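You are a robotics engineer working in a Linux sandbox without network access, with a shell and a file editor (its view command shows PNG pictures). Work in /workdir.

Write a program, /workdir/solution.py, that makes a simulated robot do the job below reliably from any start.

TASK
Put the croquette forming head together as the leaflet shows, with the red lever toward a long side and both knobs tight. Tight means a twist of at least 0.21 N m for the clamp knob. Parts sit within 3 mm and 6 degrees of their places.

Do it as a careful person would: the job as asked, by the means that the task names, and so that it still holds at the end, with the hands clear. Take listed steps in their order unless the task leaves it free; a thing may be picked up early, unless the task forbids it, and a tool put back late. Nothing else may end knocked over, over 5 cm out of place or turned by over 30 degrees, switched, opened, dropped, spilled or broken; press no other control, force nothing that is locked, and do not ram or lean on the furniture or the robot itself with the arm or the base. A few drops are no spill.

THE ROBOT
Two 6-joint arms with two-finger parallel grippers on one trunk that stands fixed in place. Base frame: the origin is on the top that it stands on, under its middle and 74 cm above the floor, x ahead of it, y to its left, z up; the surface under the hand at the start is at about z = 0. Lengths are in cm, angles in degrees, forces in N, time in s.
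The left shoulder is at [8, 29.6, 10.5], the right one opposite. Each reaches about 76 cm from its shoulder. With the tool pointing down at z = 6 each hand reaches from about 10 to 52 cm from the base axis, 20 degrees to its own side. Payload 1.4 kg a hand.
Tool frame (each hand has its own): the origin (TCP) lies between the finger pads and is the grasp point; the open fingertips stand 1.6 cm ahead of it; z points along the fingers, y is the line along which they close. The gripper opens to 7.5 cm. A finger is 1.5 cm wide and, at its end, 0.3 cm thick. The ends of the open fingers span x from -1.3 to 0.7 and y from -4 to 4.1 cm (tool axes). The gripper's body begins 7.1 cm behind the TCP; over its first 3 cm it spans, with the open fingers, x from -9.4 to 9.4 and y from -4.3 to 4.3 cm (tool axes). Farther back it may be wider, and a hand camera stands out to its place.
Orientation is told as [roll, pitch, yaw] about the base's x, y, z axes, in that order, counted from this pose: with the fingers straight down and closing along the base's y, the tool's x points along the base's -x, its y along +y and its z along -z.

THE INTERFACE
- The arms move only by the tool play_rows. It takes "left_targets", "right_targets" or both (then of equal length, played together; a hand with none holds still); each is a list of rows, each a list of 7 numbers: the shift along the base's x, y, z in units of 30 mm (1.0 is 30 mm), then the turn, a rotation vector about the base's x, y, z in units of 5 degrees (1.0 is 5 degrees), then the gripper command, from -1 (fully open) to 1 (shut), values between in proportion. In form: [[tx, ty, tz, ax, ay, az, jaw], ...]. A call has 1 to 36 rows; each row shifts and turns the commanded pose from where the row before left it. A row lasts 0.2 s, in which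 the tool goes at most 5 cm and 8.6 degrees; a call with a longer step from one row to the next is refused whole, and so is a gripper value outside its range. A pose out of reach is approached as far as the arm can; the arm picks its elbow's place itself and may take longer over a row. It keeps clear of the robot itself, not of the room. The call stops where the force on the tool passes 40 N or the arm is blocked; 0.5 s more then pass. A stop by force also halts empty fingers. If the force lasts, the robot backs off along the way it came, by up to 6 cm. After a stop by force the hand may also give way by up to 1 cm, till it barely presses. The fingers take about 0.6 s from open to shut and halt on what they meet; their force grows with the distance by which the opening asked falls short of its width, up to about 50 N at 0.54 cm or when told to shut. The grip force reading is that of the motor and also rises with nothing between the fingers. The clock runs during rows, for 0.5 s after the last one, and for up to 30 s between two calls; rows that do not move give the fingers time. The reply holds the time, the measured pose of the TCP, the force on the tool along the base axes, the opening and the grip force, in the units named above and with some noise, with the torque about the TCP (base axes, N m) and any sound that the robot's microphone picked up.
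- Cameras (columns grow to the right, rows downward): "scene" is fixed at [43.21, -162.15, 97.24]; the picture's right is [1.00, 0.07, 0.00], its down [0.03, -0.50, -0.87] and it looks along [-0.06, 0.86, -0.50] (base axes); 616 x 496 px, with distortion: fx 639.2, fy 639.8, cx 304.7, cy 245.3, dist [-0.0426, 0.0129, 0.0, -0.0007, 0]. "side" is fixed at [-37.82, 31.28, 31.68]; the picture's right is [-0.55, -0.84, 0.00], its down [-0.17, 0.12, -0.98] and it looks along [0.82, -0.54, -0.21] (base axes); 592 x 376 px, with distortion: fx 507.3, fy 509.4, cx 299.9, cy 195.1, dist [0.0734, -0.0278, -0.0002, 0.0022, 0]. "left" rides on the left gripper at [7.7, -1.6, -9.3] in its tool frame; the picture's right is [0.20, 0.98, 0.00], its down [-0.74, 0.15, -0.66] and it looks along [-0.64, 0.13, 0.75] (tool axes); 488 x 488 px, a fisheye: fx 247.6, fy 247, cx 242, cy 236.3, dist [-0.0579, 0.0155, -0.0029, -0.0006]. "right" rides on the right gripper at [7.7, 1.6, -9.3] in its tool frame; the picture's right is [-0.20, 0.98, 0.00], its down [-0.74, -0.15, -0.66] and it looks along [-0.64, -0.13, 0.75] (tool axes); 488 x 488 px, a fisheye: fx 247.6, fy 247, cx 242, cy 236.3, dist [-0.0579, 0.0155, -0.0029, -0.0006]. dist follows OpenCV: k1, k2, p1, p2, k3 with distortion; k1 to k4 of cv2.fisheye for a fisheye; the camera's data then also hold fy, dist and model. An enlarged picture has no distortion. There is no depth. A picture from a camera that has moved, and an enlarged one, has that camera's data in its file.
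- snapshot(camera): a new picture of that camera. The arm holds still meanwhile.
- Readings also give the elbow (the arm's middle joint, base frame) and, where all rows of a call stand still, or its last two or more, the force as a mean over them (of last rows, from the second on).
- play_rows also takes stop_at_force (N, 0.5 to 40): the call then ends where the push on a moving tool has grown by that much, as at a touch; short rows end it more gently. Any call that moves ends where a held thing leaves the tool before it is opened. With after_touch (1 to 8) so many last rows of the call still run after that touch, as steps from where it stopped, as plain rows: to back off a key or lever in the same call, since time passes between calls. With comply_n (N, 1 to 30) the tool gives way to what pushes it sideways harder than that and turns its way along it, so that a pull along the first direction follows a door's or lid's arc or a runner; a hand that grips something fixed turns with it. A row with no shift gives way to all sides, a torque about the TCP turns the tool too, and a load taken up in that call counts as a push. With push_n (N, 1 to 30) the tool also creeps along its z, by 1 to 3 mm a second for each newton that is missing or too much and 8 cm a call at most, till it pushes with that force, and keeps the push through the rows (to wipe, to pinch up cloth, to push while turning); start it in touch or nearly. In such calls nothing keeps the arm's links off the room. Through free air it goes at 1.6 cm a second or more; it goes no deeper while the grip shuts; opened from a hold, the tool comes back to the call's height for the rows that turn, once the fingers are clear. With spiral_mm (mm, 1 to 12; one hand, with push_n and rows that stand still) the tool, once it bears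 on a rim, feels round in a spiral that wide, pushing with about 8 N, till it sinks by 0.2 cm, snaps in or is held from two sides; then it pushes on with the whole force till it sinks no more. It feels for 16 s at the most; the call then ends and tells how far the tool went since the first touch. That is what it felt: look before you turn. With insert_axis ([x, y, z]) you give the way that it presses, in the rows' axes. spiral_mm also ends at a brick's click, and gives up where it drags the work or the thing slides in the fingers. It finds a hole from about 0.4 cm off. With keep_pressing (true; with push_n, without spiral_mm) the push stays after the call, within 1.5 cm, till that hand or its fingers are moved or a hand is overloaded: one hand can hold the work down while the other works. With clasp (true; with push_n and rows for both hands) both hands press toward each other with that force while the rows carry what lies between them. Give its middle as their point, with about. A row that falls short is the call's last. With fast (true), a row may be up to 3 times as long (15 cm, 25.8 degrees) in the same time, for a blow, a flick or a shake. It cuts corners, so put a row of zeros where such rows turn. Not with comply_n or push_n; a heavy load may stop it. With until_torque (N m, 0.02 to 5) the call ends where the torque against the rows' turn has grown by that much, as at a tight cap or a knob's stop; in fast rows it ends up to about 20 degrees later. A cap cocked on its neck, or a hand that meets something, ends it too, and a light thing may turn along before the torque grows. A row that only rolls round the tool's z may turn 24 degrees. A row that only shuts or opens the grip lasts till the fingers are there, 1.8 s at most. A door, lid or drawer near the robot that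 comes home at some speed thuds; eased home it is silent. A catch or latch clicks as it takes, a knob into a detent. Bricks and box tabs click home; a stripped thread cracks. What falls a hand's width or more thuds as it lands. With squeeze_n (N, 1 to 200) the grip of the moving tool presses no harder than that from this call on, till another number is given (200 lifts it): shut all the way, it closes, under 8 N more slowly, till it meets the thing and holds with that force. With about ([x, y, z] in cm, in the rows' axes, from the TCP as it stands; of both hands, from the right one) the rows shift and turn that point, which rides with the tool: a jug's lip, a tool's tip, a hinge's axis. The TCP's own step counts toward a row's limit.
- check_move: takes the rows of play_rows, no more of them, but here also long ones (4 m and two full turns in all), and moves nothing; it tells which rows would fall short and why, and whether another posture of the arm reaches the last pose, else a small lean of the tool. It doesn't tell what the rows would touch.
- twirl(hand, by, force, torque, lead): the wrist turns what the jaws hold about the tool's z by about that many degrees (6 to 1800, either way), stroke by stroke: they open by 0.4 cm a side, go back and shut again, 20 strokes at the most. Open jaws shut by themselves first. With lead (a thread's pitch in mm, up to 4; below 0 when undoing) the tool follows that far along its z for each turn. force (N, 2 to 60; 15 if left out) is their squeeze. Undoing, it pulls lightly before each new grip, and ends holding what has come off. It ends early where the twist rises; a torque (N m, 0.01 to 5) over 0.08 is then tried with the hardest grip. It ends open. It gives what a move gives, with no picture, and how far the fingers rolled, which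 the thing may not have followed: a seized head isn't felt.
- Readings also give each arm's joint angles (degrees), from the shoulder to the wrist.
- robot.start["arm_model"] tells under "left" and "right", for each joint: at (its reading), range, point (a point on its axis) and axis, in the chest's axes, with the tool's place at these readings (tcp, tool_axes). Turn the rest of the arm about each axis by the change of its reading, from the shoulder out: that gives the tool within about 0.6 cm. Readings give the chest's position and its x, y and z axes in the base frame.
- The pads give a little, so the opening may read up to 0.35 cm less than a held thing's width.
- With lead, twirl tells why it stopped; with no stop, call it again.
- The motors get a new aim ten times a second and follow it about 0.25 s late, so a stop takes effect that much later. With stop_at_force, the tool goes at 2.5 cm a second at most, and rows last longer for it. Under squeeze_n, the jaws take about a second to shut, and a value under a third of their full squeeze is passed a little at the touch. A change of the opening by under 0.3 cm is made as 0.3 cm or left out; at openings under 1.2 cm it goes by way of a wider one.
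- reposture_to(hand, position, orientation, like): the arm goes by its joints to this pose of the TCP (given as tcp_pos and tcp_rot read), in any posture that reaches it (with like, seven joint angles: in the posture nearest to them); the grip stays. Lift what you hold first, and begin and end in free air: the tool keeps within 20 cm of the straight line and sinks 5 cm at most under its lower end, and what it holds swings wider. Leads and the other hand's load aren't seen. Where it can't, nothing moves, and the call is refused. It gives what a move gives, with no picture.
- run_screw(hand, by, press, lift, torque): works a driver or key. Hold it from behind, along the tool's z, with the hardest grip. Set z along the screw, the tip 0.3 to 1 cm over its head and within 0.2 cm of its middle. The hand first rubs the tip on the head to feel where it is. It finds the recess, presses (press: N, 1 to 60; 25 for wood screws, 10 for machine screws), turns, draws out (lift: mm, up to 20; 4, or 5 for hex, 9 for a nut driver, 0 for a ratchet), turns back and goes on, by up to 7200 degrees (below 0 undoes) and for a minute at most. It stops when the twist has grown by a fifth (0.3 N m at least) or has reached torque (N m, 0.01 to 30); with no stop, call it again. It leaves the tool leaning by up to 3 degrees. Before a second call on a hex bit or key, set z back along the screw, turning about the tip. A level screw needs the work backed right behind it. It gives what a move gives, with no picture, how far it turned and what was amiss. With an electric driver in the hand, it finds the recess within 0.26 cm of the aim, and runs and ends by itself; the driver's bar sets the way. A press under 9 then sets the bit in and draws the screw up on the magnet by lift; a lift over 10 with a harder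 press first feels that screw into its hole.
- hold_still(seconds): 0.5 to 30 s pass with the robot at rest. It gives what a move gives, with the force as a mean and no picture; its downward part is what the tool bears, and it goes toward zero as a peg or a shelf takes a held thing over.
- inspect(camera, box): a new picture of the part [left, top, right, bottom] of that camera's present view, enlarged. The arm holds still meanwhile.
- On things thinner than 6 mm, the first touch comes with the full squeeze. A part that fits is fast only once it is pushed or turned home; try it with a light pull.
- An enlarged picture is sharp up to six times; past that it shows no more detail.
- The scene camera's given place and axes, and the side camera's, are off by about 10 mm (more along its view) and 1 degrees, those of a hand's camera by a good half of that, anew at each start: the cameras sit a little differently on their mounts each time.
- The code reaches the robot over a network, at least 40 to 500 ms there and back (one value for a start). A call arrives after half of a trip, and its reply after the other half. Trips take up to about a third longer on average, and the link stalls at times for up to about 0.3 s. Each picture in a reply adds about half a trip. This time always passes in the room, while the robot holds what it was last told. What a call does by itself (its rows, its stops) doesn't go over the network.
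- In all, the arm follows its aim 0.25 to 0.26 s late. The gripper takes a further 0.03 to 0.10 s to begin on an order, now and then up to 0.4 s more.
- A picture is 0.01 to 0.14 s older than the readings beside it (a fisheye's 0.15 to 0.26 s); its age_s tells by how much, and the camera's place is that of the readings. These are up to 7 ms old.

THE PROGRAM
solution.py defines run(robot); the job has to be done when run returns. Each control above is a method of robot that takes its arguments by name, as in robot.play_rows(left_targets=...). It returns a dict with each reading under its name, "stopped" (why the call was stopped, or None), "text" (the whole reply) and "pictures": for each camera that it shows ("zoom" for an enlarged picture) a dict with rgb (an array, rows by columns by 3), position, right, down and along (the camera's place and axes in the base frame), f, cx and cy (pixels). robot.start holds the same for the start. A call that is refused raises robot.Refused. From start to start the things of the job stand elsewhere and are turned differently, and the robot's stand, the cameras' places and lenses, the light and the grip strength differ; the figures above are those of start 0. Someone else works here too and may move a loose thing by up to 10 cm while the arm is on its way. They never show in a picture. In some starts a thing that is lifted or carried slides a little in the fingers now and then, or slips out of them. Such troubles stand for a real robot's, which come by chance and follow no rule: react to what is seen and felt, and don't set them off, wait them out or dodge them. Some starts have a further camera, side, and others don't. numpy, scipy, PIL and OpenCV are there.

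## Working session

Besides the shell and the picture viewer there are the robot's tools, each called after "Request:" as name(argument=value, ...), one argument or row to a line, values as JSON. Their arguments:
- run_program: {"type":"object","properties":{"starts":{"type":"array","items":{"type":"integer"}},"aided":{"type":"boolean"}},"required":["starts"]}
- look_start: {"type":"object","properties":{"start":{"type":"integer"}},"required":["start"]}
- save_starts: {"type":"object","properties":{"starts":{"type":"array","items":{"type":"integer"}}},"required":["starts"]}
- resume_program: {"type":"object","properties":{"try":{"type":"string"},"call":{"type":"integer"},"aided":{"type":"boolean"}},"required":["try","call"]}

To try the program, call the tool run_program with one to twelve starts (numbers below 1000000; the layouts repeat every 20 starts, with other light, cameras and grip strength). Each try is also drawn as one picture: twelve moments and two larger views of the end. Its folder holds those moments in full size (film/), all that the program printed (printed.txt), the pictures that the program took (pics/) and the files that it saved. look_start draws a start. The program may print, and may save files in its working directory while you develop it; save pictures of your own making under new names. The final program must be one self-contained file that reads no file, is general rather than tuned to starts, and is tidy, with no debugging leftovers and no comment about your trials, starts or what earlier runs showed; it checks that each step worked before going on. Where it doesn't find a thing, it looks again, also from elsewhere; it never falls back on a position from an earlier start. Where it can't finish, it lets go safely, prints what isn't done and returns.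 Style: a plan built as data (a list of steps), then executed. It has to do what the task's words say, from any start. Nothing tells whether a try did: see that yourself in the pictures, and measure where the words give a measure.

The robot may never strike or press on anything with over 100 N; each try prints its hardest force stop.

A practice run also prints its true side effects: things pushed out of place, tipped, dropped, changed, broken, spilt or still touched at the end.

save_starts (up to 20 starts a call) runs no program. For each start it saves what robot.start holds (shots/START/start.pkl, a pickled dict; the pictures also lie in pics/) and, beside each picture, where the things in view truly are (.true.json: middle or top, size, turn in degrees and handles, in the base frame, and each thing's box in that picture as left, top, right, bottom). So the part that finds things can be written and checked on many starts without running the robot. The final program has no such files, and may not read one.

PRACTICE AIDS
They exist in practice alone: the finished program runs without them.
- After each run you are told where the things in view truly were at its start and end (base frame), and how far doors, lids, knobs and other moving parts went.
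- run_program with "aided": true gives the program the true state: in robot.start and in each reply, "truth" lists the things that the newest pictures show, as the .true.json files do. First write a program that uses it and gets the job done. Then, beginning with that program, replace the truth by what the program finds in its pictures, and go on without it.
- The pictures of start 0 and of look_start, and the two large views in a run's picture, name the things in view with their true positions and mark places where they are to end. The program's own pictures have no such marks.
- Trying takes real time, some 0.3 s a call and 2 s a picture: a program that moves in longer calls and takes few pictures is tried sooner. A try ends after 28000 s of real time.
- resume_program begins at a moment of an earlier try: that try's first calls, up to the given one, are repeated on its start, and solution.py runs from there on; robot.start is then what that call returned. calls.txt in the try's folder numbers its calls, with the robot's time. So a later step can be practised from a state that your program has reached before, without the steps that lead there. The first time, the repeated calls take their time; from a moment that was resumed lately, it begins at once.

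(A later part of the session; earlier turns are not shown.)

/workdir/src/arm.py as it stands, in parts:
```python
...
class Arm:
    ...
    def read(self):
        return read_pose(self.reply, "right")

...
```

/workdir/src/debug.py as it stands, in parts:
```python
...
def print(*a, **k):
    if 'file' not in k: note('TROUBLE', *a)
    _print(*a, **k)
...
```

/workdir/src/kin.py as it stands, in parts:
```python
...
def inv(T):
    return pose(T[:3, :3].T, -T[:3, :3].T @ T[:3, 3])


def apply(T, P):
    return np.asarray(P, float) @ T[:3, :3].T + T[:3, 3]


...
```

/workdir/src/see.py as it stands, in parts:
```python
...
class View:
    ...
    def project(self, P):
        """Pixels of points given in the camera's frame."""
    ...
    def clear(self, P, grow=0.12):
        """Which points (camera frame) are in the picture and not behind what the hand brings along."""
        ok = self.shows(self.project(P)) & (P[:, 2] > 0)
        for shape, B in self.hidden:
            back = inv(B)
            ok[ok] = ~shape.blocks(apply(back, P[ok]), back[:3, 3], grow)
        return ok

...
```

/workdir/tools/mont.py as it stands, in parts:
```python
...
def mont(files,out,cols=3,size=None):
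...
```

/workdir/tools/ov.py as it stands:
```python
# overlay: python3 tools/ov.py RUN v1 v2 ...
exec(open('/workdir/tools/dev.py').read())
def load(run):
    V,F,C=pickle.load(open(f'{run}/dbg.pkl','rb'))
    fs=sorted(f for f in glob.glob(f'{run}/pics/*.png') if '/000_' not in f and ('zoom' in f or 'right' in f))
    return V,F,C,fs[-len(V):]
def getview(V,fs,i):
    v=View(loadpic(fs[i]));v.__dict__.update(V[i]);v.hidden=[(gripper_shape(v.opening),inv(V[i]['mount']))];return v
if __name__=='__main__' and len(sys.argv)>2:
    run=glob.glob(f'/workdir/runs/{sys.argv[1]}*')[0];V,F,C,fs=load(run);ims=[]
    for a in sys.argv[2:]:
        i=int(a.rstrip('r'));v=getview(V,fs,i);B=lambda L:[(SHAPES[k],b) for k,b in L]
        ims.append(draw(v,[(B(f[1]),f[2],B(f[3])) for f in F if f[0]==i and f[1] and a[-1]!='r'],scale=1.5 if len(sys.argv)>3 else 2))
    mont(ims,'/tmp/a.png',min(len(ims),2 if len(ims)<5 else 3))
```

```bash
cd /workdir && awk '/DROPPED at \[53.55/,0' runs/026_start0/log.txt | grep -v "  settle" | cut -c1-200 | head -50; echo; awk '/DROPPED at \[42.86/,0' runs/026_start2/log.txt | grep -v "  settle" | cut -c1-200 | head -110
```

```text
 485 1530 DROPPED at [53.55 -9.19 10.56] plate [ 46.31 -20.31]
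 486 1531 TROUBLE nozzle in the bridge: dropped
 486 1531 STEP 12 nozzle in the bridge AGAIN
 487 1532   FORGET nozzle [ 61.74 -16.91   5.87]
 492 1542 REPLATE [ 0.07 -0.03  0.    0.    0.    0.7 ]
 492 1542 SEARCH [53.44 -9.26 10.47]
 526 1652   part nozzle [ 70.35 -22.52] 0
 526 1652 SEARCHED []
 526 1669   pick nozzle cost 2.3 az/r [ 6.63 64.78] q [ 11.  59.  49.  25. 107.  18.] lean 49
 529 1690    fit v193 nozzle share 0.26 n 312 [ 0.63 -0.65  0.14  1.52  1.9   0.06]
 529 1690   FORGET nozzle [ 70.35 -22.52   1.7 ]
 529 1690 TROUBLE nozzle in the bridge: the nozzle is not where it was
 529 1690 STEP 12 nozzle in the bridge AGAIN
 534 1698 REPLATE [-0.03 -0.    0.    0.    0.   -0.11]
 534 1698 SEARCH [ 67.37 -21.67   7.01]
 566 1783   part nozzle [ 69.   -21.97] -15
 566 1783 SEARCHED []
 566 1784 TROUBLE nozzle in the bridge: the hand cannot get at the nozzle
 566 1784 STEP 12 nozzle in the bridge AGAIN
 570 1798 REPLATE [ 0.   -0.02  0.    0.    0.    0.06]
 570 1798 SEARCH [17.08 13.66 11.6 ]
 576 1810 SEARCHED []
 576 1811 TROUBLE nozzle in the bridge: the hand cannot get at the nozzle
 576 1811 STEP 12 nozzle in the bridge AGAIN
 580 1819 REPLATE [-0.05  0.04  0.    0.    0.    0.04]
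 580 1819 SEARCH [28.11  5.66 10.57]
 586 1830 SEARCHED []
 586 1831 TROUBLE nozzle in the bridge: the hand cannot get at the nozzle
 586 1831 STEP 12 nozzle in the bridge AGAIN
 590 1839 REPLATE [ 0.06 -0.04  0.    0.    0.   -0.09]
 590 1839 SEARCH [33.11 -1.89 10.57]
 596 1851 SEARCHED []
 596 1852 TROUBLE nozzle in the bridge: the hand cannot get at the nozzle
 596 1852 STEP 12 nozzle in the bridge AGAIN
 600 1861 REPLATE [-0.02 -0.    0.    0.    0.    0.04]
 600 1861 SEARCH [33.98 -7.37 10.7 ]
 606 1873 SEARCHED []
 606 1874 TROUBLE nozzle in the bridge: the hand cannot get at the nozzle
 607 1877 TROUBLE Not done: nozzle in the bridge; filling tube in the nozzle
 607 1877 TROUBLE calls 607 time 1877 cpu 167 MB 470

 444 1497 DROPPED at [42.86 -8.6  12.  ] plate [ 36.99 -13.56]
 445 1498 TROUBLE first knob on its stud: dropped
 445 1498 STEP 10 first knob on its stud AGAIN
 446 1498   FORGET knob [40.5   2.7   4.93]
 451 1508 REPLATE [ 0.18 -0.25  0.    0.    0.    0.37]
 451 1508 SEARCH [42.78 -8.64 12.01]
 457 1521   part knob [45.85  5.58] 0
 457 1521 SEARCHED []
 457 1523   pick knob cost 0.6 az/r [34.55 51.44] q [35. 48. 58. 51. 91.  0.] lean 20
 460 1530    fit v163 knob share 0.72 n 197 [-0.12  0.09  0.34  0.08  0.51 -0.1 ]
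 462 1535    fit v164 knob share 0.72 n 196 [ 0.08 -0.15  0.02  0.    0.01 -0.07]
 464 1538    lower [-0.11  0.13 -0.02  0.07  0.31 -0.08] [-0.5 -0.2 -0.1]
 468 1546    fit v165 knob share 0.74 n 157 [-0.03  0.01 -0.01  0.16 -0.04 -0.81]
 468 1546    fit v165 knob share 0.74 n 157 [-0.03  0.01 -0.01  0.11 -0.05 -0.58]
 468 1546    fit v165 knob share 0.74 n 157 [-0.03  0.01 -0.01  0.16 -0.04 -0.81]
 468 1546   picked w 2.85 hold vs plan [ 0.04  0.02  0.03 -0.2  -0.45  0.73]
 470 1554    fit v166 knob share 0.81 n 157 [ 0.03 -0.01 -0.04  0.09  0.23 -0.21]
 470 1554    fit v166 plate share 0.63 n 700 [-0.33 -0.01  0.09 -0.41  0.11 -0.59]
 470 1554    fit v166 plate share 0.71 n 282 [ 0.05 -0.   -0.    0.02  0.    0.07]
 472 1562    fit v167 knob share 0.81 n 157 [-0.    0.    0.    0.05  0.   -0.22]
 472 1562    fit v167 plate share 0.64 n 700 [ 0.15 -0.01  0.04 -0.3   0.08  0.14]
 472 1562    fit v167 plate share 0.70 n 202 [ 0.04 -0.02 -0.01  0.01 -0.01 -0.05]
 472 1562   MISS 0.056 [-0.02 -0.04  0.26  0.05 -0.11  0.  ]
 472 1562   level [-0.02 -0.04  1.36  0.05 -0.11  0.  ] [-0.3  0.2  0.8]
 473 1569   level [ 0.02 -0.01  0.12  0.1  -0.19  0.  ] [ 0.8  0.2 -0.1]
 473 1569   insert
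 473 1569   level [ 0.02 -0.01  0.12  0.1  -0.19  0.  ] [ 0.8  0.2 -0.1]
 474 1579   level [ 0.    0.05  0.02  0.11 -0.19  0.2 ] [2.2 0.8 5.7]
 476 1587   check
 477 1589    fit v168 plate share 0.63 n 700 [-0.09 -0.    0.06 -0.34  0.11 -0.2 ]
 477 1589    fit v168 knob share 0.80 n 197 [-0.02  0.01  0.01 -1.47 -0.    0.07]
 477 1589 STEP 11 second knob on its stud 
 477 1591   pick knob cost 0.8 az/r [41.78 53.41] q [42. 47. 62. 43. 92.  2.] lean 26
 481 1599    fit v170 knob share 0.67 n 199 [ 0.01  0.32  0.16  0.08 -1.17  0.  ]
 483 1603    fit v171 knob share 0.63 n 205 [-0.02  0.    0.01  0.77 -0.49  0.27]
 485 1607    fit v172 knob share 0.61 n 209 [ 0.06 -0.03 -0.02 -0.22  0.16 -0.09]
 487 1611    fit v173 knob share 0.61 n 208 [-0.01 -0.06  0.03  0.01 -0.16  0.11]
 490 1615    lower [-0.02  0.1   0.03  0.01 -0.1  -0.04] [0.9 1.  0.2]
 494 1621    fit v174 knob share 0.53 n 165 [ 0.03  0.01 -0.02  0.15 -3.02 -0.87]
 494 1621    fit v174 knob share 0.53 n 165 [ 0.03  0.01 -0.02  0.14 -3.03 -0.78]
 494 1621    fit v174 knob share 0.53 n 165 [ 0.03  0.01 -0.02  0.15 -3.02 -0.87]
 494 1621   SLID? [-0.04 -0.04  0.11  0.   -0.    0.  ]
 494 1621    fit v174 knob share 0.53 n 162 [ 0.02 -0.02  0.11 -0.26 -3.11  1.78]
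 494 1621   picked w 2.82 hold vs plan [ 0.06  0.04  0.01  1.49 -2.58  0.75]
 496 1629    fit v175 knob share 0.64 n 163 [-0.   -0.03 -0.03 -0.18  0.74  1.45]
 496 1629    fit v175 plate share 0.68 n 700 [ 0.14  0.05  0.22 -0.46 -0.22 -0.05]
 496 1629    fit v175 plate share 0.75 n 337 [ 0.04 -0.02 -0.   -0.01 -0.02  0.16]
 498 1635    fit v176 knob share 0.63 n 164 [-0.   -0.01  0.02  0.02 -0.07 -0.  ]
 498 1635    fit v176 plate share 0.68 n 700 [ 0.1   0.    0.21 -0.48 -0.31  0.17]
 498 1635    fit v176 plate share 0.79 n 295 [ 0.03 -0.01  0.   -0.01 -0.03  0.16]
 498 1635   MISS 0.047 [ 0.03 -0.02  0.19  0.05 -0.23  0.  ]
 498 1635   level [ 0.03 -0.02  1.29  0.06 -0.23 -0.  ] [-0.2  0.2  1. ]
 499 1639   level [ 0.05 -0.03 -0.02  0.05 -0.24 -0.1 ] [ 0.   0.7 -0.1]
 499 1639   insert
 499 1639   level [ 0.05 -0.03 -0.02  0.05 -0.24 -0.1 ] [ 0.   0.7 -0.1]
 500 1640   level [ 0.07 -0.03 -0.17  0.05 -0.24 -0.1 ] [ 0.5 -0.2  1. ]
 502 1643   check
 503 1644    fit v177 plate share 0.70 n 700 [ 0.06 -0.03  0.24 -0.56 -0.35  0.06]
 503 1644    fit v177 knob share 0.24 n 205 [-0.09  0.03 -0.23  0.25  0.88  0.08]
 503 1644    fit v177 knob share 0.66 n 197 [-0.27 -0.15 -0.89 -1.55  0.33  0.11]
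 503 1644    fit v177 knob share 0.66 n 199 [-0.27 -0.15 -1.24 -1.56  0.31  0.15]
 503 1644    fit v177 knob share 0.26 n 209 [-0.2  -0.1  -0.25 -2.59  0.77 -0.01]
 503 1644 TROUBLE second knob on its stud: the knob does not sit right
 503 1644 STEP 11 second knob on its stud AGAIN
 508 1653 REPLATE [-0.27  0.02  0.    0.    0.    0.2 ]
 508 1653 SEARCH [32.23 -7.19 11.6 ]
 514 1663 SEARCHED []
 514 1664   pick knob cost 0.2 az/r [41.13 35.04] q [42. 21. 87. 63. 91. -2.] lean 7
 517 1668    fit v183 knob share 0.64 n 196 [ 0.13  0.04 -0.17  0.04  0.22 -0.06]
 519 1673    fit v184 knob share 0.65 n 196 [ 0.05 -0.01 -0.04  0.21  0.3  -0.05]
 521 1676    lower [-0.06  0.12 -0.02 -0.14 -0.18 -0.06] [ 0.1 -0.5  1.6]
 525 1689    fit v185 knob share 0.67 n 137 [ 0.01 -0.    0.1  -0.44 -0.61  0.6 ]
 525 1689    fit v185 knob share 0.66 n 137 [ 0.    0.01  0.1  -0.25 -0.66  0.3 ]
 525 1689    fit v185 knob share 0.67 n 137 [ 0.01 -0.    0.1  -0.44 -0.61  0.6 ]
 525 1689   picked w 2.81 hold vs plan [-0.03  0.01 -0.    0.7   0.02 -0.45]
 527 1693    fit v186 knob share 0.69 n 136 [ 0.02 -0.02  0.01 -0.12 -0.32  0.33]
 527 1694    fit v186 plate share 0.63 n 700 [ 0.07  0.07  0.2  -0.42  0.38 -0.35]
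 527 1694    fit v186 plate share 0.74 n 430 [ 0.1  -0.03 -0.03  0.07 -0.06  0.19]
 529 1701    fit v187 knob share 0.69 n 137 [ 0.   -0.01 -0.   -0.02 -0.07  0.11]
 529 1701    fit v187 plate share 0.63 n 700 [ 0.06  0.01  0.16 -0.3   0.38  0.1 ]
 529 1701    fit v187 plate share 0.73 n 402 [ 0.09 -0.02 -0.03  0.07 -0.04  0.19]
 529 1701   MISS 0.107 [ 0.08 -0.03 -0.01  0.04 -0.04  0.  ]
 531 1707    fit v188 knob share 0.68 n 137 [-0.   -0.    0.   -0.01 -0.05  0.05]
 531 1707    fit v188 plate share 0.63 n 700 [ 0.02  0.02  0.15 -0.31  0.33 -0.01]
 531 1708    fit v188 plate share 0.74 n 393 [ 0.08 -0.02 -0.02  0.06 -0.04  0.16]
 531 1708   MISS 0.059 [-0.04  0.02 -0.12 -0.05  0.12  0.  ]
 531 1708   level [-0.04  0.02  0.98 -0.05  0.12  0.  ] [0.3 0.  0.8]
 532 1712   level [-0.02  0.02  0.37  0.1  -0.02 -0.  ] [1.3 0.7 3. ]
 534 1717    fit v189 knob share 0.68 n 137 [ 0.    0.    0.   -0.05  0.01  0.08]
 534 1718    fit v189 plate share 0.63 n 700 [-0.07 -0.01  0.15 -0.26  0.35  0.  ]
 534 1718    fit v189 plate share 0.74 n 423 [ 0.08 -0.03 -0.03  0.07 -0.05  0.21]
 536 1724    fit v190 knob share 0.71 n 137 [-0.   -0.   -0.   -0.01  0.02  0.03]
 536 1725    fit v190 plate share 0.64 n 700 [ 0.12 -0.03  0.16 -0.31  0.27  0.1 ]
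 536 1725    fit v190 plate share 0.73 n 405 [ 0.09 -0.02 -0.03  0.06 -0.04  0.18]
 536 1725   MISS 0.267 [ 0.18 -0.12  0.01  0.02 -0.19  0.  ]
 538 1731    fit v191 knob share 0.67 n 137 [-0.   -0.    0.    0.   -0.03  0.05]
 538 1731    fit v191 plate share 0.62 n 700 [-0.12  0.02  0.15 -0.28  0.3  -0.1 ]
 538 1731    fit v191 plate share 0.73 n 403 [ 0.09 -0.02 -0.03  0.07 -0.05  0.18]
 538 1731   MISS 0.127 [-0.04  0.09  0.05  0.22 -0.23  0.  ]
 540 1738    fit v192 knob share 0.69 n 137 [ 0.    0.    0.    0.02 -0.03 -0.02]
 540 1738    fit v192 plate share 0.63 n 700 [ 0.08  0.01  0.15 -0.34  0.31  0.03]
 540 1738    fit v192 plate share 0.72 n 391 [ 0.08 -0.02 -0.03  0.06 -0.05  0.15]
 540 1738   MISS 0.078 [-0.04 -0.05 -0.11  0.04  0.08  0.  ]
 540 1738   level [-0.04 -0.05  0.99  0.04  0.08  0.  ] [ 0.   0.9 -0.4]
 541 1743   level [ 0.04 -0.06  0.32  0.04 -0.06 -0.11] [1.7 1.3 1.4]
 541 1743   insert
 541 1743   level [ 0.04 -0.06  0.32  0.04 -0.06 -0.11] [1.7 1.3 1.4]
 542 1748   level [ 0.07 -0.08 -0.38  0.04 -0.2  -0.02] [0.3 0.  0.2]
 544 1751   check
 545 1752    fit v193 plate share 0.63 n 700 [-0.02 -0.02  0.16 -0.34  0.3   0.06]
```

```bash
cd /workdir && for s in 1 9 11 10 3 16 12; do echo "== $s"; awk '/DROPPED/{f=1} f' runs/026_start$s/log.txt | grep "DROPPED\|  pick \|SETDOWN\|TROUBLE\|  part \|picked\|FORGET" | awk '/DROPPED/{n=0} n++<13' | cut -c1-170 | tail -n 26; done
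```

```text
== 1
 307 1018   pick sleeve cost 1.2 az/r [25.64 48.86] q [ 26.  49.  55.  65.  84. -25.] lean 14
 320 1042   picked w 1.62 hold vs plan [-0.01 -0.02  0.06 -0.19 -0.13 -0.11]
 333 1150   pick bridge cost 0.5 az/r [-22.39  32.29] q [-24.  18. 108.  49.  93.  18.] lean 7
 346 1174   picked w 5.53 hold vs plan [ 0.12 -0.01  0.06 -0.23 -0.09  0.23]
 362 1267   pick knob cost 0.4 az/r [50.13 29.09] q [ 50.   5. 123.  40.  90.  -2.] lean 14
 376 1302   picked w 2.86 hold vs plan [-0.04 -0.04  0.1  -0.42  1.19 -0.8 ]
 398 1391   pick knob cost 0.2 az/r [-11.24  36.89] q [-11.  27.  94.  54.  91.   2.] lean 7
 433 1491 DROPPED at [ 64.19 -17.59  10.38] plate [ 43.04 -20.31]
 434 1492 TROUBLE nozzle in the bridge: dropped
 435 1492   FORGET nozzle [ 65.32 -18.22   5.44]
 446 1518   part nozzle [ 65.17 -18.39] 0
 446 1524   pick nozzle cost 1.4 az/r [11.11 60.31] q [11. 53. 54. 36. 91. -1.] lean 38
 457 1552   picked w 3.86 hold vs plan [-0.02 -0.01 -0.02 -0.06 -0.33  0.17]
 457 1552   SETDOWN nozzle [30.62  1.51]
 467 1583   pick nozzle cost 0.2 az/r [52. 40.] q [52. 33. 82. 60. 90.  0.] lean 7
 478 1605   picked w 3.86 hold vs plan [-0.1  -0.04  0.14 -0.4  -0.03  0.17]
 497 1667   pick tube cost 0.5 az/r [25.86 18.38] q [ 26. -22. 139.  52.  95.  19.] lean 14
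 509 1687   picked w 2.27 hold vs plan [-0.08 -0.01  0.1  -0.    0.19 -0.21]
 511 1691 DROPPED at [ 30.66 -20.46  13.53] plate [ 43.06 -20.25]
 512 1692 TROUBLE filling tube in the nozzle: dropped
 513 1692   FORGET tube [ 22.14 -22.19   6.43]
 524 1714   part tube [ 21.88 -22.13] 0
 524 1715   pick tube cost 0.5 az/r [26.38 17.74] q [ 27. -23. 140.  53.  96.  24.] lean 14
 535 1733   picked w 2.27 hold vs plan [ 0.01  0.    0.17  0.07 -0.07 -0.2 ]
 548 1770 TROUBLE The forming head is put together.
 548 1770 TROUBLE calls 548 time 1770 cpu 112 MB 466
== 9
 292  959   FORGET sleeve [ 44.5  -32.51   1.6 ]
 292  959 TROUBLE first sleeve on its stud: something has been moved
 303 1007   part sleeve [ 48.69 -27.38] 0
 303 1009   pick sleeve cost 1.2 az/r [-6.79 45.4 ] q [-7. 39. 74. 56. 90.  2.] lean 14
 319 1074   picked w 1.68 hold vs plan [-0.09  0.01  0.28  0.05  0.53 -0.13]
 377 1316 DROPPED at [ 40.24 -14.83  11.97] plate [ 43.1  -12.34]
 378 1317 TROUBLE bridge on the studs: dropped
 379 1318   FORGET bridge [ 31.38 -21.64   3.53]
 390 1344   part bridge [ 32.68 -21.  ] 138
 390 1344   pick bridge cost 1.0 az/r [18.68 28.16] q [ 15.   8. 121.  49.  95.  55.] lean 7
 401 1366   picked w 5.54 hold vs plan [-0.   -0.01 -0.01  0.29  0.06  0.04]
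 417 1463   pick knob cost 0.4 az/r [10.76 19.46] q [ 11. -18. 142.  45.  93.  14.] lean 14
 434 1500   picked w 2.86 hold vs plan [ 0.   -0.01  0.2  -0.28  0.09  0.39]
 449 1563   pick knob cost 0.8 az/r [65.69 54.21] q [66. 49. 59. 48. 90. -1.] lean 26
 462 1586   picked w 2.82 hold vs plan [ 0.02  0.    0.05  0.18 -0.16  0.04]
 471 1621   pick nozzle cost 1.4 az/r [18.44 59.35] q [ 12.  57.  48.  46.  60. -41.] lean 42
 486 1649   picked w 3.89 hold vs plan [ 0.02  0.06  0.32  0.46 -0.24  0.15]
 486 1649   SETDOWN nozzle [30.64  1.5 ]
 531 1748 DROPPED at [50.28 -3.23 13.99] plate [ 43.05 -12.42]
 532 1749 TROUBLE filling tube in the nozzle: dropped
 533 1750   FORGET tube [50.73 -3.02  5.85]
 544 1772   part tube [50.86 -2.98] 0
 544 1772   pick tube cost 0.9 az/r [31.09 52.37] q [32. 52. 48. 63. 93. 10.] lean 20
 557 1796   picked w 2.26 hold vs plan [-0.01  0.01  0.35  0.29 -0.16 -0.29]
 570 1833 TROUBLE The forming head is put together.
 570 1833 TROUBLE calls 570 time 1833 cpu 104 MB 466
== 11
 280  906   pick sleeve cost 1.2 az/r [-2.83 37.95] q [-3. 22. 99. 44. 89. -2.] lean 14
 296  937   picked w 1.67 hold vs plan [-0.09 -0.01  0.19 -0.25  0.31 -0.04]
 309 1015   pick sleeve cost 1.0 az/r [-10.59  16.84] q [-13. -18. 140.  50.  92.  23.] lean 7
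 321 1072   picked w 1.64 hold vs plan [ 0.1  -0.04  0.02  0.58  0.12 -0.52]
 338 1137   pick bridge cost 1.7 az/r [24.29 27.  ] q [ 16.   9. 121.  49.  90.  61.] lean 0
 350 1161   picked w 5.52 hold vs plan [ 0.01 -0.03  0.1  -0.52  0.06  0.22]
 396 1363   pick knob cost 0.4 az/r [-17.22  23.05] q [-17.  -2. 130.  43.  90.  -1.] lean 7
 470 1588 DROPPED at [ 40.84 -20.93  14.41] plate [ 40.15 -12.08]
 471 1589 TROUBLE nozzle in the bridge: dropped
 472 1589   FORGET nozzle [ 34.76 -39.68   6.24]
 483 1612   part nozzle [ 40.36 -31.35] 0
 483 1613   pick nozzle cost 0.2 az/r [-2.25 34.39] q [ -2.  21. 100.  51.  90.  -1.] lean 7
 494 1630   picked w 3.88 hold vs plan [-0.12  0.01  0.07  0.09 -0.01 -0.15]
 509 1678   pick tube cost 0.4 az/r [43.   47.81] q [43. 45. 59. 61. 89. -1.] lean 14
 523 1700   picked w 2.29 hold vs plan [ 0.1   0.21  0.26  1.13  0.55 -1.75]
 525 1703 DROPPED at [40.1   0.92 12.4 ] plate [ 40.13 -12.17]
 526 1703 TROUBLE filling tube in the nozzle: dropped
 527 1704   FORGET tube [40.41  2.    6.51]
 566 1809   part tube [38.54  4.22] 131
 566 1812   pick tube cost 2.1 az/r [46.45 47.22] q [ 63.  50.  66.  61. 119. -62.] lean 57
 578 1842   picked w 2.26 hold vs plan [-0.08  0.04  0.07  0.26 -0.04  0.04]
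 578 1842   SETDOWN tube [23.   -0.56]
 586 1863   pick tube cost 0.4 az/r [60. 34.] q [ 60.  12. 107.  44.  90.   1.] lean 14
 599 1881   picked w 2.26 hold vs plan [-0.04  0.01  0.06  0.05  0.47  0.21]
 615 1926 TROUBLE The forming head is put together.
 615 1926 TROUBLE calls 615 time 1926 cpu 125 MB 473
== 10
 350 1170   SETDOWN sleeve [26.94 -3.2 ]
 360 1201   pick sleeve cost 1.0 az/r [52. 34.] q [ 52.  20. 100.  48.  89.   1.] lean 7
 371 1225   picked w 1.68 hold vs plan [-0.01 -0.02  0.15  0.04  0.23 -0.31]
 386 1274   pick bridge cost 0.5 az/r [ 7.78 24.49] q [  1.   6. 123.  47.  89.  42.] lean 0
 402 1302 DROPPED at [ 30.92 -25.92   9.47] plate [ 37.9  -14.44]
 403 1303 TROUBLE bridge on the studs: dropped
 404 1304   FORGET bridge [ 30.12 -26.67   3.85]
 415 1328   part bridge [ 30.12 -26.81] 137
 415 1328   pick bridge cost 0.5 az/r [ 7.52 24.31] q [  1.   6. 124.  47.  89.  42.] lean 0
 426 1353   picked w 5.53 hold vs plan [-0.01 -0.02  0.04 -0.35  0.   -0.11]
 444 1483   pick knob cost 0.7 az/r [59.37 52.14] q [59. 51. 54. 52. 89. -2.] lean 20
 460 1519   picked w 2.83 hold vs plan [ 0.04  0.04  0.17  0.27 -0.43  0.43]
 469 1557   pick knob cost 0.7 az/r [24.56 52.04] q [25. 50. 54. 51. 89. -2.] lean 20
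 481 1582   picked w 2.85 hold vs plan [ 0.04 -0.01  0.36 -0.04 -0.62  0.52]
 490 1626   pick nozzle cost 0.2 az/r [ 1.22 39.86] q [ 1. 33. 82. 55. 89.  0.] lean 7
 502 1653   picked w 3.80 hold vs plan [-0.17 -0.01  0.08 -0.2   0.08 -0.01]
 504 1657 DROPPED at [ 44.73 -26.36  13.54] plate [ 37.9 -14.3]
 505 1658 TROUBLE nozzle in the bridge: dropped
 506 1659   FORGET nozzle [ 45.46 -29.06   6.06]
 517 1682   part nozzle [ 45.69 -29.04] 0
 517 1683   pick nozzle cost 0.2 az/r [ 1.37 39.69] q [ 1. 33. 82. 54. 89.  0.] lean 7
 528 1703   picked w 3.77 hold vs plan [-0.1  -0.    0.13 -0.11 -0.09  0.02]
 537 1729   pick tube cost 0.4 az/r [31.6  47.76] q [32. 45. 58. 59. 89.  1.] lean 14
 551 1754   picked w 2.25 hold vs plan [-0.06  0.04  0.05  0.64  0.55 -1.32]
 563 1793 TROUBLE The forming head is put together.
 563 1793 TROUBLE calls 563 time 1793 cpu 99 MB 471
== 3
 447 1585   picked w 5.55 hold vs plan [ 0.12 -0.02 -0.01  0.17 -0.07 -0.01]
 449 1590 DROPPED at [ 34.18 -28.7   10.7 ] plate [ 45.39 -13.55]
 450 1590 TROUBLE bridge on the studs: dropped
 451 1591   FORGET bridge [ 24.42 -33.8    3.71]
 462 1612   part bridge [ 28.7  -32.07] 147
 462 1612   pick bridge cost 0.6 az/r [-5.18 22.8 ] q [ -5.  -9. 137.  37.  98.  25.] lean 14
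 473 1631   picked w 5.55 hold vs plan [ 0.07 -0.01 -0.02  0.36  0.17  0.16]
 488 1697   pick knob cost 0.8 az/r [61.87 53.67] q [62. 47. 62. 43. 92. -1.] lean 26
 503 1722   picked w 2.85 hold vs plan [ 0.06  0.08  0.09  0.34 -0.06 -0.25]
 521 1795   pick knob cost 1.1 az/r [12.87 55.47] q [ 12.  53.  51.  48.  88. -10.] lean 26
 533 1816   picked w 2.83 hold vs plan [-0.02 -0.03  0.37  0.08 -0.33 -0.08]
 548 1867   pick nozzle cost 0.4 az/r [-16.99  38.68] q [-17.  23.  97.  44.  92.   0.] lean 14
 564 1893   picked w 3.85 hold vs plan [-0.12  0.03  0.12 -0.26  0.15  0.5 ]
 579 1942   pick tube cost 0.6 az/r [67.59 21.54] q [ 68. -15. 134.  44.  92.   0.] lean 14
 594 1965 DROPPED at [ 14.76 -10.28  12.7 ] plate [ 45.36 -13.6 ]
 595 1966 TROUBLE filling tube in the nozzle: dropped
 596 1966   FORGET tube [ 14.03 -10.51   6.75]
 635 2073   part tube [-7.01  3.39] -62
 635 2074 TROUBLE filling tube in the nozzle: the hand cannot get at the tube
 645 2105 TROUBLE filling tube in the nozzle: the hand cannot get at the tube
 655 2127 TROUBLE filling tube in the nozzle: the hand cannot get at the tube
 665 2148 TROUBLE filling tube in the nozzle: the hand cannot get at the tube
 675 2168 TROUBLE filling tube in the nozzle: the hand cannot get at the tube
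 685 2189 TROUBLE filling tube in the nozzle: the hand cannot get at the tube
 686 2192 TROUBLE Not done: filling tube in the nozzle
 686 2192 TROUBLE calls 686 time 2192 cpu 144 MB 471
== 16
 366 1161   picked w 1.67 hold vs plan [-0.04 -0.02 -0.08  0.38  0.44 -0.52]
 416 1290 DROPPED at [ 33.68 -36.13   9.54] plate [ 38.56 -13.45]
 417 1291 TROUBLE bridge on the studs: dropped
 418 1292   FORGET bridge [ 33.13 -37.11   3.71]
 429 1314   part bridge [ 33.1  -37.25] 162
 429 1314   pick bridge cost 0.6 az/r [-14.99  28.04] q [-15.  16. 111.  49.  91.   4.] lean 0
 439 1332 TROUBLE bridge on the studs: the arm stopped (stopped in row 5 (right hand): the held thing left the tool; the commanded pose is now the measured one)
 440 1333   FORGET bridge [ 33.23 -37.18   0.25]
 451 1357   part bridge [ 32.99 -37.34] 163
 451 1357   pick bridge cost 0.6 az/r [-15.25  27.97] q [-15.  16. 111.  49.  91.   4.] lean 0
 464 1382   picked w 5.54 hold vs plan [-0.04 -0.01  0.03  0.11 -0.09 -0.03]
 480 1458   pick knob cost 0.2 az/r [61.55 23.71] q [ 62.   0. 127.  41.  90.  -1.] lean 7
 494 1488   picked w 2.82 hold vs plan [ 0.02  0.05 -0.13 -1.37  0.77 -0.38]
 505 1539   pick knob cost 0.3 az/r [29.78 12.98] q [ 25. -28. 146.  52.  95.  37.] lean 7
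 586 1713 DROPPED at [44.06 -1.4  13.24] plate [ 38.54 -13.64]
 587 1713 TROUBLE filling tube in the nozzle: dropped
 588 1714   FORGET tube [45.32  1.79  6.49]
 627 1811   part tube [46.47  2.71] 34
 627 1812 TROUBLE filling tube in the nozzle: the hand cannot get at the tube
 637 1840 TROUBLE filling tube in the nozzle: the hand cannot get at the tube
 647 1857 TROUBLE filling tube in the nozzle: the hand cannot get at the tube
 657 1875 TROUBLE filling tube in the nozzle: the hand cannot get at the tube
 667 1892 TROUBLE filling tube in the nozzle: the hand cannot get at the tube
 677 1910 TROUBLE filling tube in the nozzle: the hand cannot get at the tube
 678 1913 TROUBLE Not done: filling tube in the nozzle
 678 1913 TROUBLE calls 678 time 1913 cpu 135 MB 474
== 12
 400 1296   picked w 2.87 hold vs plan [-0.02  0.01 -0.06  0.05  0.72 -0.87]
 402 1299 DROPPED at [ 55.25 -15.55  11.1 ] plate [ 42.04 -20.39]
 403 1300 TROUBLE first knob on its stud: dropped
 404 1300   FORGET knob [ 56.1  -14.68   4.28]
 415 1321   part knob [ 59.95 -13.07] 0
 415 1323   pick knob cost 0.7 az/r [27.56 47.1 ] q [ 28.  44.  66.  58.  84. -16.] lean 14
 428 1352   picked w 2.89 hold vs plan [-0.17 -0.12  0.15 -0.19  1.96 -2.06]
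 450 1439   pick knob cost 1.9 az/r [17.44 56.55] q [ 17.  58.  42.  55.  83. -11.] lean 26
 465 1471   picked w 2.87 hold vs plan [ 0.34  0.19  0.09 -0.69  0.63  0.2 ]
 476 1514   FORGET knob [ 36.68 -14.7    6.58]
 476 1514 TROUBLE second knob on its stud: the knob is not at its place
 487 1537   part knob [27.31 -5.52] 0
 487 1538   pick knob cost 0.1 az/r [48.99 32.47] q [49. 25. 99. 57. 89.  0.] lean 0
 498 1558   picked w 2.87 hold vs plan [ 0.03  0.05  0.01 -0.13  0.01  0.13]
 536 1690 DROPPED at [ 60.71 -14.53  11.  ] plate [ 42.13 -20.35]
 537 1691 TROUBLE nozzle in the bridge: dropped
 538 1692   FORGET nozzle [ 63.61 -16.75   6.42]
 577 1787   part nozzle [ 66.47 -16.81] -7
 577 1788 TROUBLE nozzle in the bridge: the hand cannot get at the nozzle
 587 1815 TROUBLE nozzle in the bridge: the hand cannot get at the nozzle
 597 1836 TROUBLE nozzle in the bridge: the hand cannot get at the nozzle
 607 1858 TROUBLE nozzle in the bridge: the hand cannot get at the nozzle
 617 1881 TROUBLE nozzle in the bridge: the hand cannot get at the nozzle
 627 1904 TROUBLE nozzle in the bridge: the hand cannot get at the nozzle
 628 1907 TROUBLE Not done: nozzle in the bridge; filling tube in the nozzle
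 628 1907 TROUBLE calls 628 time 1907 cpu 134 MB 464
```

```bash
cd /workdir && awk '/pick knob cost 1.9/,/pick knob cost 0.1/' runs/026_start12/log.txt | cut -c1-200; cat tools/t22.py
```

```text
 450 1439   pick knob cost 1.9 az/r [17.44 56.55] q [ 17.  58.  42.  55.  83. -11.] lean 26
 454 1447    fit v158 knob share 0.69 n 197 [-0.03  0.36 -0.02  0.72 -0.94 -0.02]
 455 1451    settle [ 0.01 -0.02 -0.18 -0.1   0.22 -0.16] [-10.   -2.2  -1.7] q [ 17.  57.  41.  57.  82. -11.] cmd-q [ 0.2 -2.6  4.5 -2.3 -0.   0.1]
 456 1452    fit v159 knob share 0.62 n 205 [ 0.12 -0.2  -0.06  0.52 -0.31  0.17]
 457 1456    settle [ 0.14  0.06  0.41  0.15 -0.52 -0.04] [0.1 0.9 0.1] q [ 16.  56.  40.  57.  82. -11.] cmd-q [ 0.2 -2.3  5.  -2.4 -0.   0.1]
 458 1457    fit v160 knob share 0.64 n 197 [-0.01  0.03  0.02  0.17 -0.03  0.06]
 459 1461    settle [ 0.03 -0.09 -0.04  0.09  0.03  0.09] [-2.7 -0.6 -0.2] q [ 16.  56.  41.  56.  81. -11.] cmd-q [ 0.3 -2.3  4.6 -2.2  0.2  0.3]
 460 1462    fit v161 knob share 0.62 n 204 [-0.03  0.09  0.    0.03 -0.03  0.03]
 461 1464    lower [-0.15 -0.06 -0.11 -0.15  0.63  0.21] [8.1 1.3 1. ]
 465 1471    fit v162 knob share 0.48 n 158 [-0.24 -0.    0.02  0.1   1.62 -0.43]
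 465 1471    fit v162 knob share 0.48 n 158 [-0.24 -0.    0.02  0.09  1.61 -0.31]
 465 1471    fit v162 knob share 0.48 n 158 [-0.24 -0.    0.02  0.1   1.62 -0.43]
 465 1471   SLID? [-0.14 -0.08  0.34  0.    0.    0.  ]
 465 1471    fit v162 knob share 0.50 n 151 [ 0.01  0.03 -0.    0.17 -1.11 -1.26]
 465 1471   picked w 2.87 hold vs plan [ 0.34  0.19  0.09 -0.69  0.63  0.2 ]
 467 1479    fit v163 knob share 0.55 n 156 [-0.   -0.01  0.08  0.07 -0.98 -0.06]
 467 1480    fit v163 plate share 0.65 n 700 [ 0.03 -0.12  0.11 -0.47 -0.34  0.15]
 467 1480    fit v163 plate share 0.70 n 405 [ 0.   -0.01 -0.01  0.01 -0.01  0.06]
 468 1485    settle [-0.04  0.1   0.1  -0.05  0.3   0.16] [0.8 0.1 0.6] q [ 26.  -1. 111.  44.  86.  -3.] cmd-q [ 0.5 -1.3  1.8 -0.8  0.3  0.5]
 469 1486    fit v164 knob share 0.55 n 158 [-0.01 -0.    0.03 -0.04 -0.28  0.22]
 469 1486    fit v164 plate share 0.66 n 700 [-0.03  0.05  0.09 -0.46 -0.37 -0.06]
 469 1487    fit v164 plate share 0.75 n 388 [ 0.   -0.01 -0.01  0.01 -0.01  0.05]
 469 1487   MISS 0.213 [-0.02  0.17  0.09  0.19  0.09  0.  ]
 470 1491    settle [-0.06 -0.   -0.02  0.12 -0.17 -0.09] [-0.1 -0.9  0.1] q [ 25.  -1. 112.  44.  86.  -3.] cmd-q [ 0.5 -0.9  1.2 -0.3  0.3  0.4]
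 471 1493    fit v165 knob share 0.56 n 158 [-0.   -0.    0.   -0.01  0.1   0.21]
 471 1493    fit v165 plate share 0.66 n 700 [ 0.02  0.    0.1  -0.42 -0.36 -0.01]
 471 1493    fit v165 plate share 0.70 n 438 [ 0.   -0.01 -0.01  0.02 -0.02  0.08]
 471 1493   MISS 0.051 [-0.04 -0.02 -0.04  0.19 -0.07  0.  ]
 471 1493   level [-0.04 -0.02  1.06  0.19 -0.07 -0.  ] [-0.1 -0.9  0.1]
 472 1498   level [-0.   -0.03  0.12  0.19 -0.07  0.  ] [0.  0.7 2.3]
 472 1498   insert
 472 1498   level [-0.   -0.03  0.12  0.19 -0.07  0.  ] [0.  0.7 2.3]
 473 1507   level [ 0.2   0.02  0.09  0.43 -0.51 -0.09] [0.7 0.1 2.3]
 475 1513   check
 476 1514    fit v166 plate share 0.67 n 700 [-0.05 -0.03  0.14 -0.5  -0.3   0.01]
 476 1514    fit v166 knob share 0.06 n 210 [-0.17  0.13 -0.16 -1.49  0.65 -0.01]
 476 1514    fit v166 knob share 0.21 n 196 [-0.25 -0.03 -1.01  1.27 -0.32  0.03]
 476 1514    fit v166 knob share 0.12 n 216 [ 0.02  0.2   0.63  0.37  0.33 -0.01]
 476 1514    fit v166 knob share 0.13 n 216 [ 0.    0.19  0.29  0.36  0.19 -0.  ]
 476 1514   FORGET knob [ 36.68 -14.7    6.58]
 476 1514 TROUBLE second knob on its stud: the knob is not at its place
 476 1514 STEP 11 second knob on its stud AGAIN
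 481 1524 REPLATE [0.08 0.1  0.   0.   0.   0.29]
 481 1524 SEARCH [ 35.65 -15.42  11.2 ]
 487 1537   part knob [27.31 -5.52] 0
 487 1537 SEARCHED []
 487 1538   pick knob cost 0.1 az/r [48.99 32.47] q [49. 25. 99. 57. 89.  0.] lean 0
# replay detection: python3 tools/t22.py RUN stateK kind views...
import sys,time
_a=sys.argv[:];sys.argv=sys.argv[:1]
exec(open('/workdir/tools/ov.py').read())
def bench_from(run,k):
    d=pickle.load(open(f'{run}/state{k}.pkl','rb'));b=Bench(Chain(d['start'],'right').base)
    for kind,T,seat in d['parts']: b.add(kind,T).seat=seat
    b.fixtures.append((SHAPES['leaflet'],d['leaflet']));b.used=d['used'];return b
if __name__=='__main__' and len(_a)>3:
    run=glob.glob(f'/workdir/runs/{_a[1]}*')[0];V,F,C,fs=load(run);b=bench_from(run,_a[2]);kind=_a[3]
    for p in b.loose(kind): b.forget(p)
    views=[getview(V,fs,int(i)) for i in _a[4:]]
    ev=Bench.evidence
    def ev2(s,views,kind,T,*w):
        e=ev(s,views,kind,T,*w)
        if e.share>.4: print('  ',kind,apply(e.T,middle_of(kind)),'fallen' if has_fallen(e.T) else '',round(heading_of(e.T)),'w %.2f share %.2f sup %.2f'%(e.weight,e.share,e.share*e.weight/(e.weight+.12)))
        return e
    Bench.evidence=ev2;t=time.time();b.detect(views,True);print('t',time.time()-t,[(p.middle(),has_fallen(p.T)) for p in b.loose(kind)])
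    ims=[draw(v,[([(s,B) for s,B in b.bodies()[1:]],inv(v.T))],1.5) for v in views[:6]]
    mont(ims,'/tmp/a.png',3)
```

```bash
cd /workdir && python3 - <<'EOF'
import sys; sys.argv=sys.argv[:1]
exec(open('/workdir/tools/ov.py').read())
ims=[]
for run,p,n0 in (('026_start4',(40.5,-12.6,1),129),('026_start5',(44.5,-8.3,2),171),('026_start3',(14.1,-12.6,1),594),('026_start0',(69.5,-21.3,1.7),485),('026_start2',(45.85,5.58,.9),444),('026_start14',(43,-23.1,3),285)):
    run='runs/'+run;V,F,C,fs=load(run);c=[]
    for i,v in enumerate(V):
        if v['n']>n0 and v['n']<n0+60:
            w=getview(V,fs,i);P=apply(inv(w.T),np.array([p]))
            if w.clear(P)[0]: c.append((np.linalg.norm(P)/w.f,i,w,w.project(P)[0]))
    c.sort(key=lambda x:x[0])
    for d,i,w,uv in c[:2]:
        h=int(5.5/d);x,y=uv.astype(int);im=Image.fromarray(w.rgb).crop((x-h,y-h,x+h,y+h)).resize((330,330),Image.BICUBIC);ims.append(im);print(run,i,round(d*w.f))
mont(ims,'/tmp/a.png',4)
EOF
```

```text
runs/026_start4 53 19
runs/026_start4 55 23
runs/026_start5 84 18
runs/026_start5 81 18
runs/026_start3 215 20
runs/026_start3 217 21
runs/026_start0 193 15
runs/026_start0 196 26
runs/026_start2 174 18
runs/026_start2 172 15
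runs/026_start14 123 19
runs/026_start14 106 20
```

View /tmp/a.png

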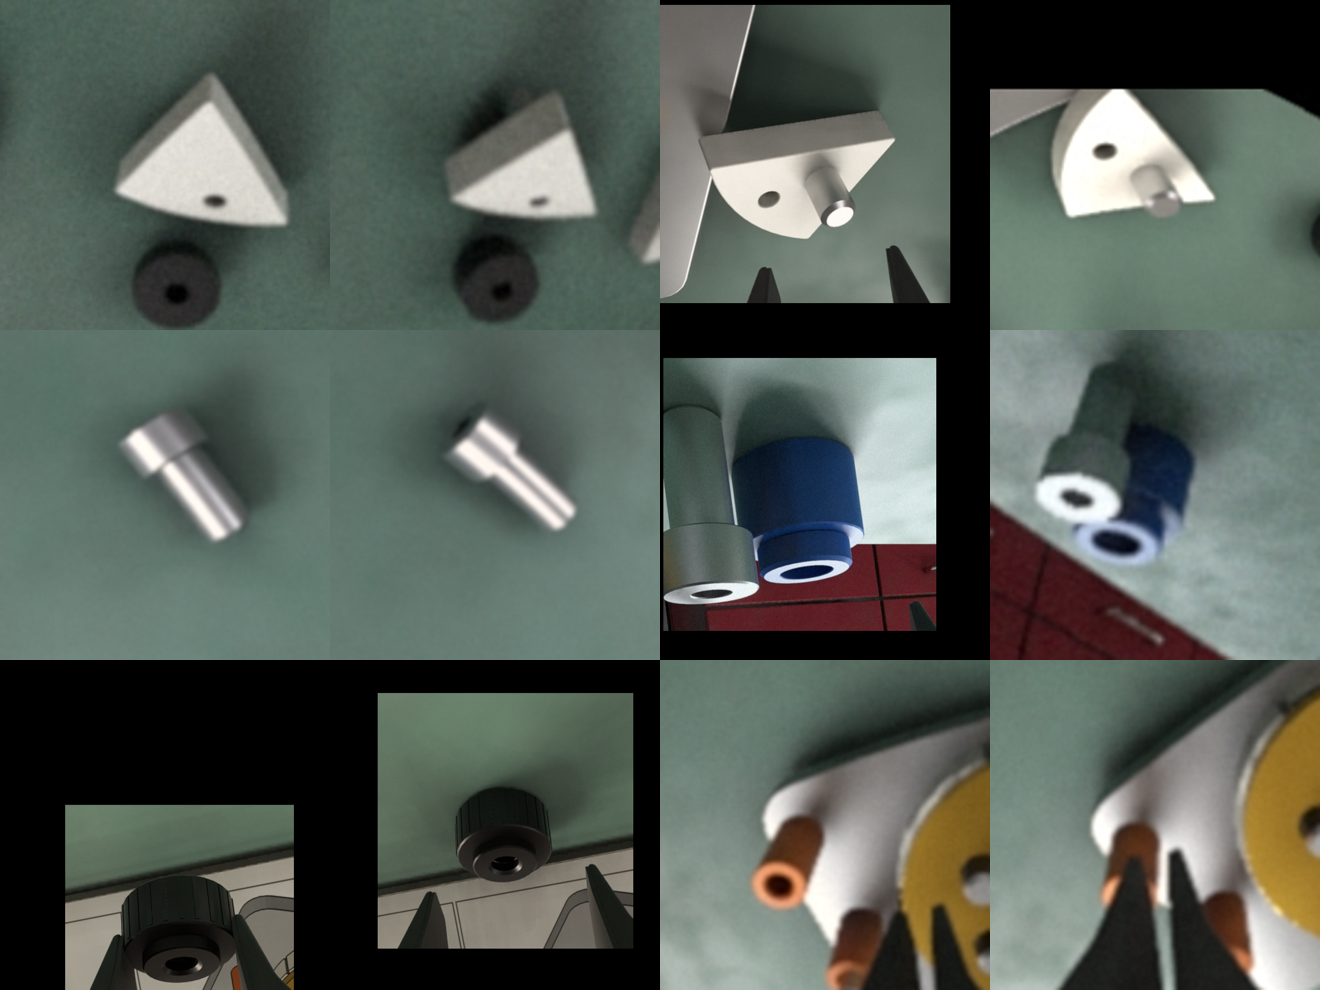

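```bash
cd /workdir && sed -i 's/e.share\*e.weight\/(e.weight+.12)/e.share*e.weight\/(e.weight+.2)/; s/b.detect(views,True)/b.detect(views,LIKELY,True)/; s/e.share>.4:/e.share>.36:/' tools/t22.py && ls runs/026_start3/state*.pkl | tail -3; python3 - <<'EOF'
import pickle
V,F,C=pickle.load(open('/workdir/runs/026_start3/dbg.pkl','rb'))
print([(i,v['n']) for i,v in enumerate(V) if 594<v['n']<640])
EOF
python3 tools/t22.py 026_start3 13 tube 215 216 217 218 219 220 221 222 223 224 225 226 227 228 229 230 231
```

```text
runs/026_start3/state7.pkl
runs/026_start3/state8.pkl
runs/026_start3/state9.pkl
[(213, 599), (214, 601), (215, 603), (216, 605), (217, 607), (218, 609), (219, 611), (220, 613), (221, 615), (222, 617), (223, 619), (224, 621), (225, 623), (226, 625), (227, 627), (228, 629), (229, 631), (230, 633), (231, 635), (232, 637), (233, 639)]
   tube [ 13.077 -12.13    1.07 ] fallen -115 w 5.08 share 0.49 sup 0.47
   tube [-7.014  3.393  1.07 ] fallen -62 w 0.66 share 0.63 sup 0.48
   tube [ 13.441 -12.471   1.07 ] fallen -117 w 5.26 share 0.42 sup 0.41
   tube [ 12.664 -12.041   1.07 ] fallen -111 w 5.00 share 0.40 sup 0.39
   tube [ 47.916 -65.66    1.07 ] fallen 50 w 1.38 share 0.37 sup 0.33
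   tube [ 46.695 -66.916   1.07 ] fallen 54 w 1.49 share 0.37 sup 0.32
   tube [ 12.665 -12.039   1.07 ] fallen -111 w 5.00 share 0.40 sup 0.38
   tube [ 40.524 -77.      1.07 ] fallen -148 w 0.51 share 0.39 sup 0.28
t 9.415803909301758 [(array([-7.014,  3.393,  1.07 ]), np.True_)]
```

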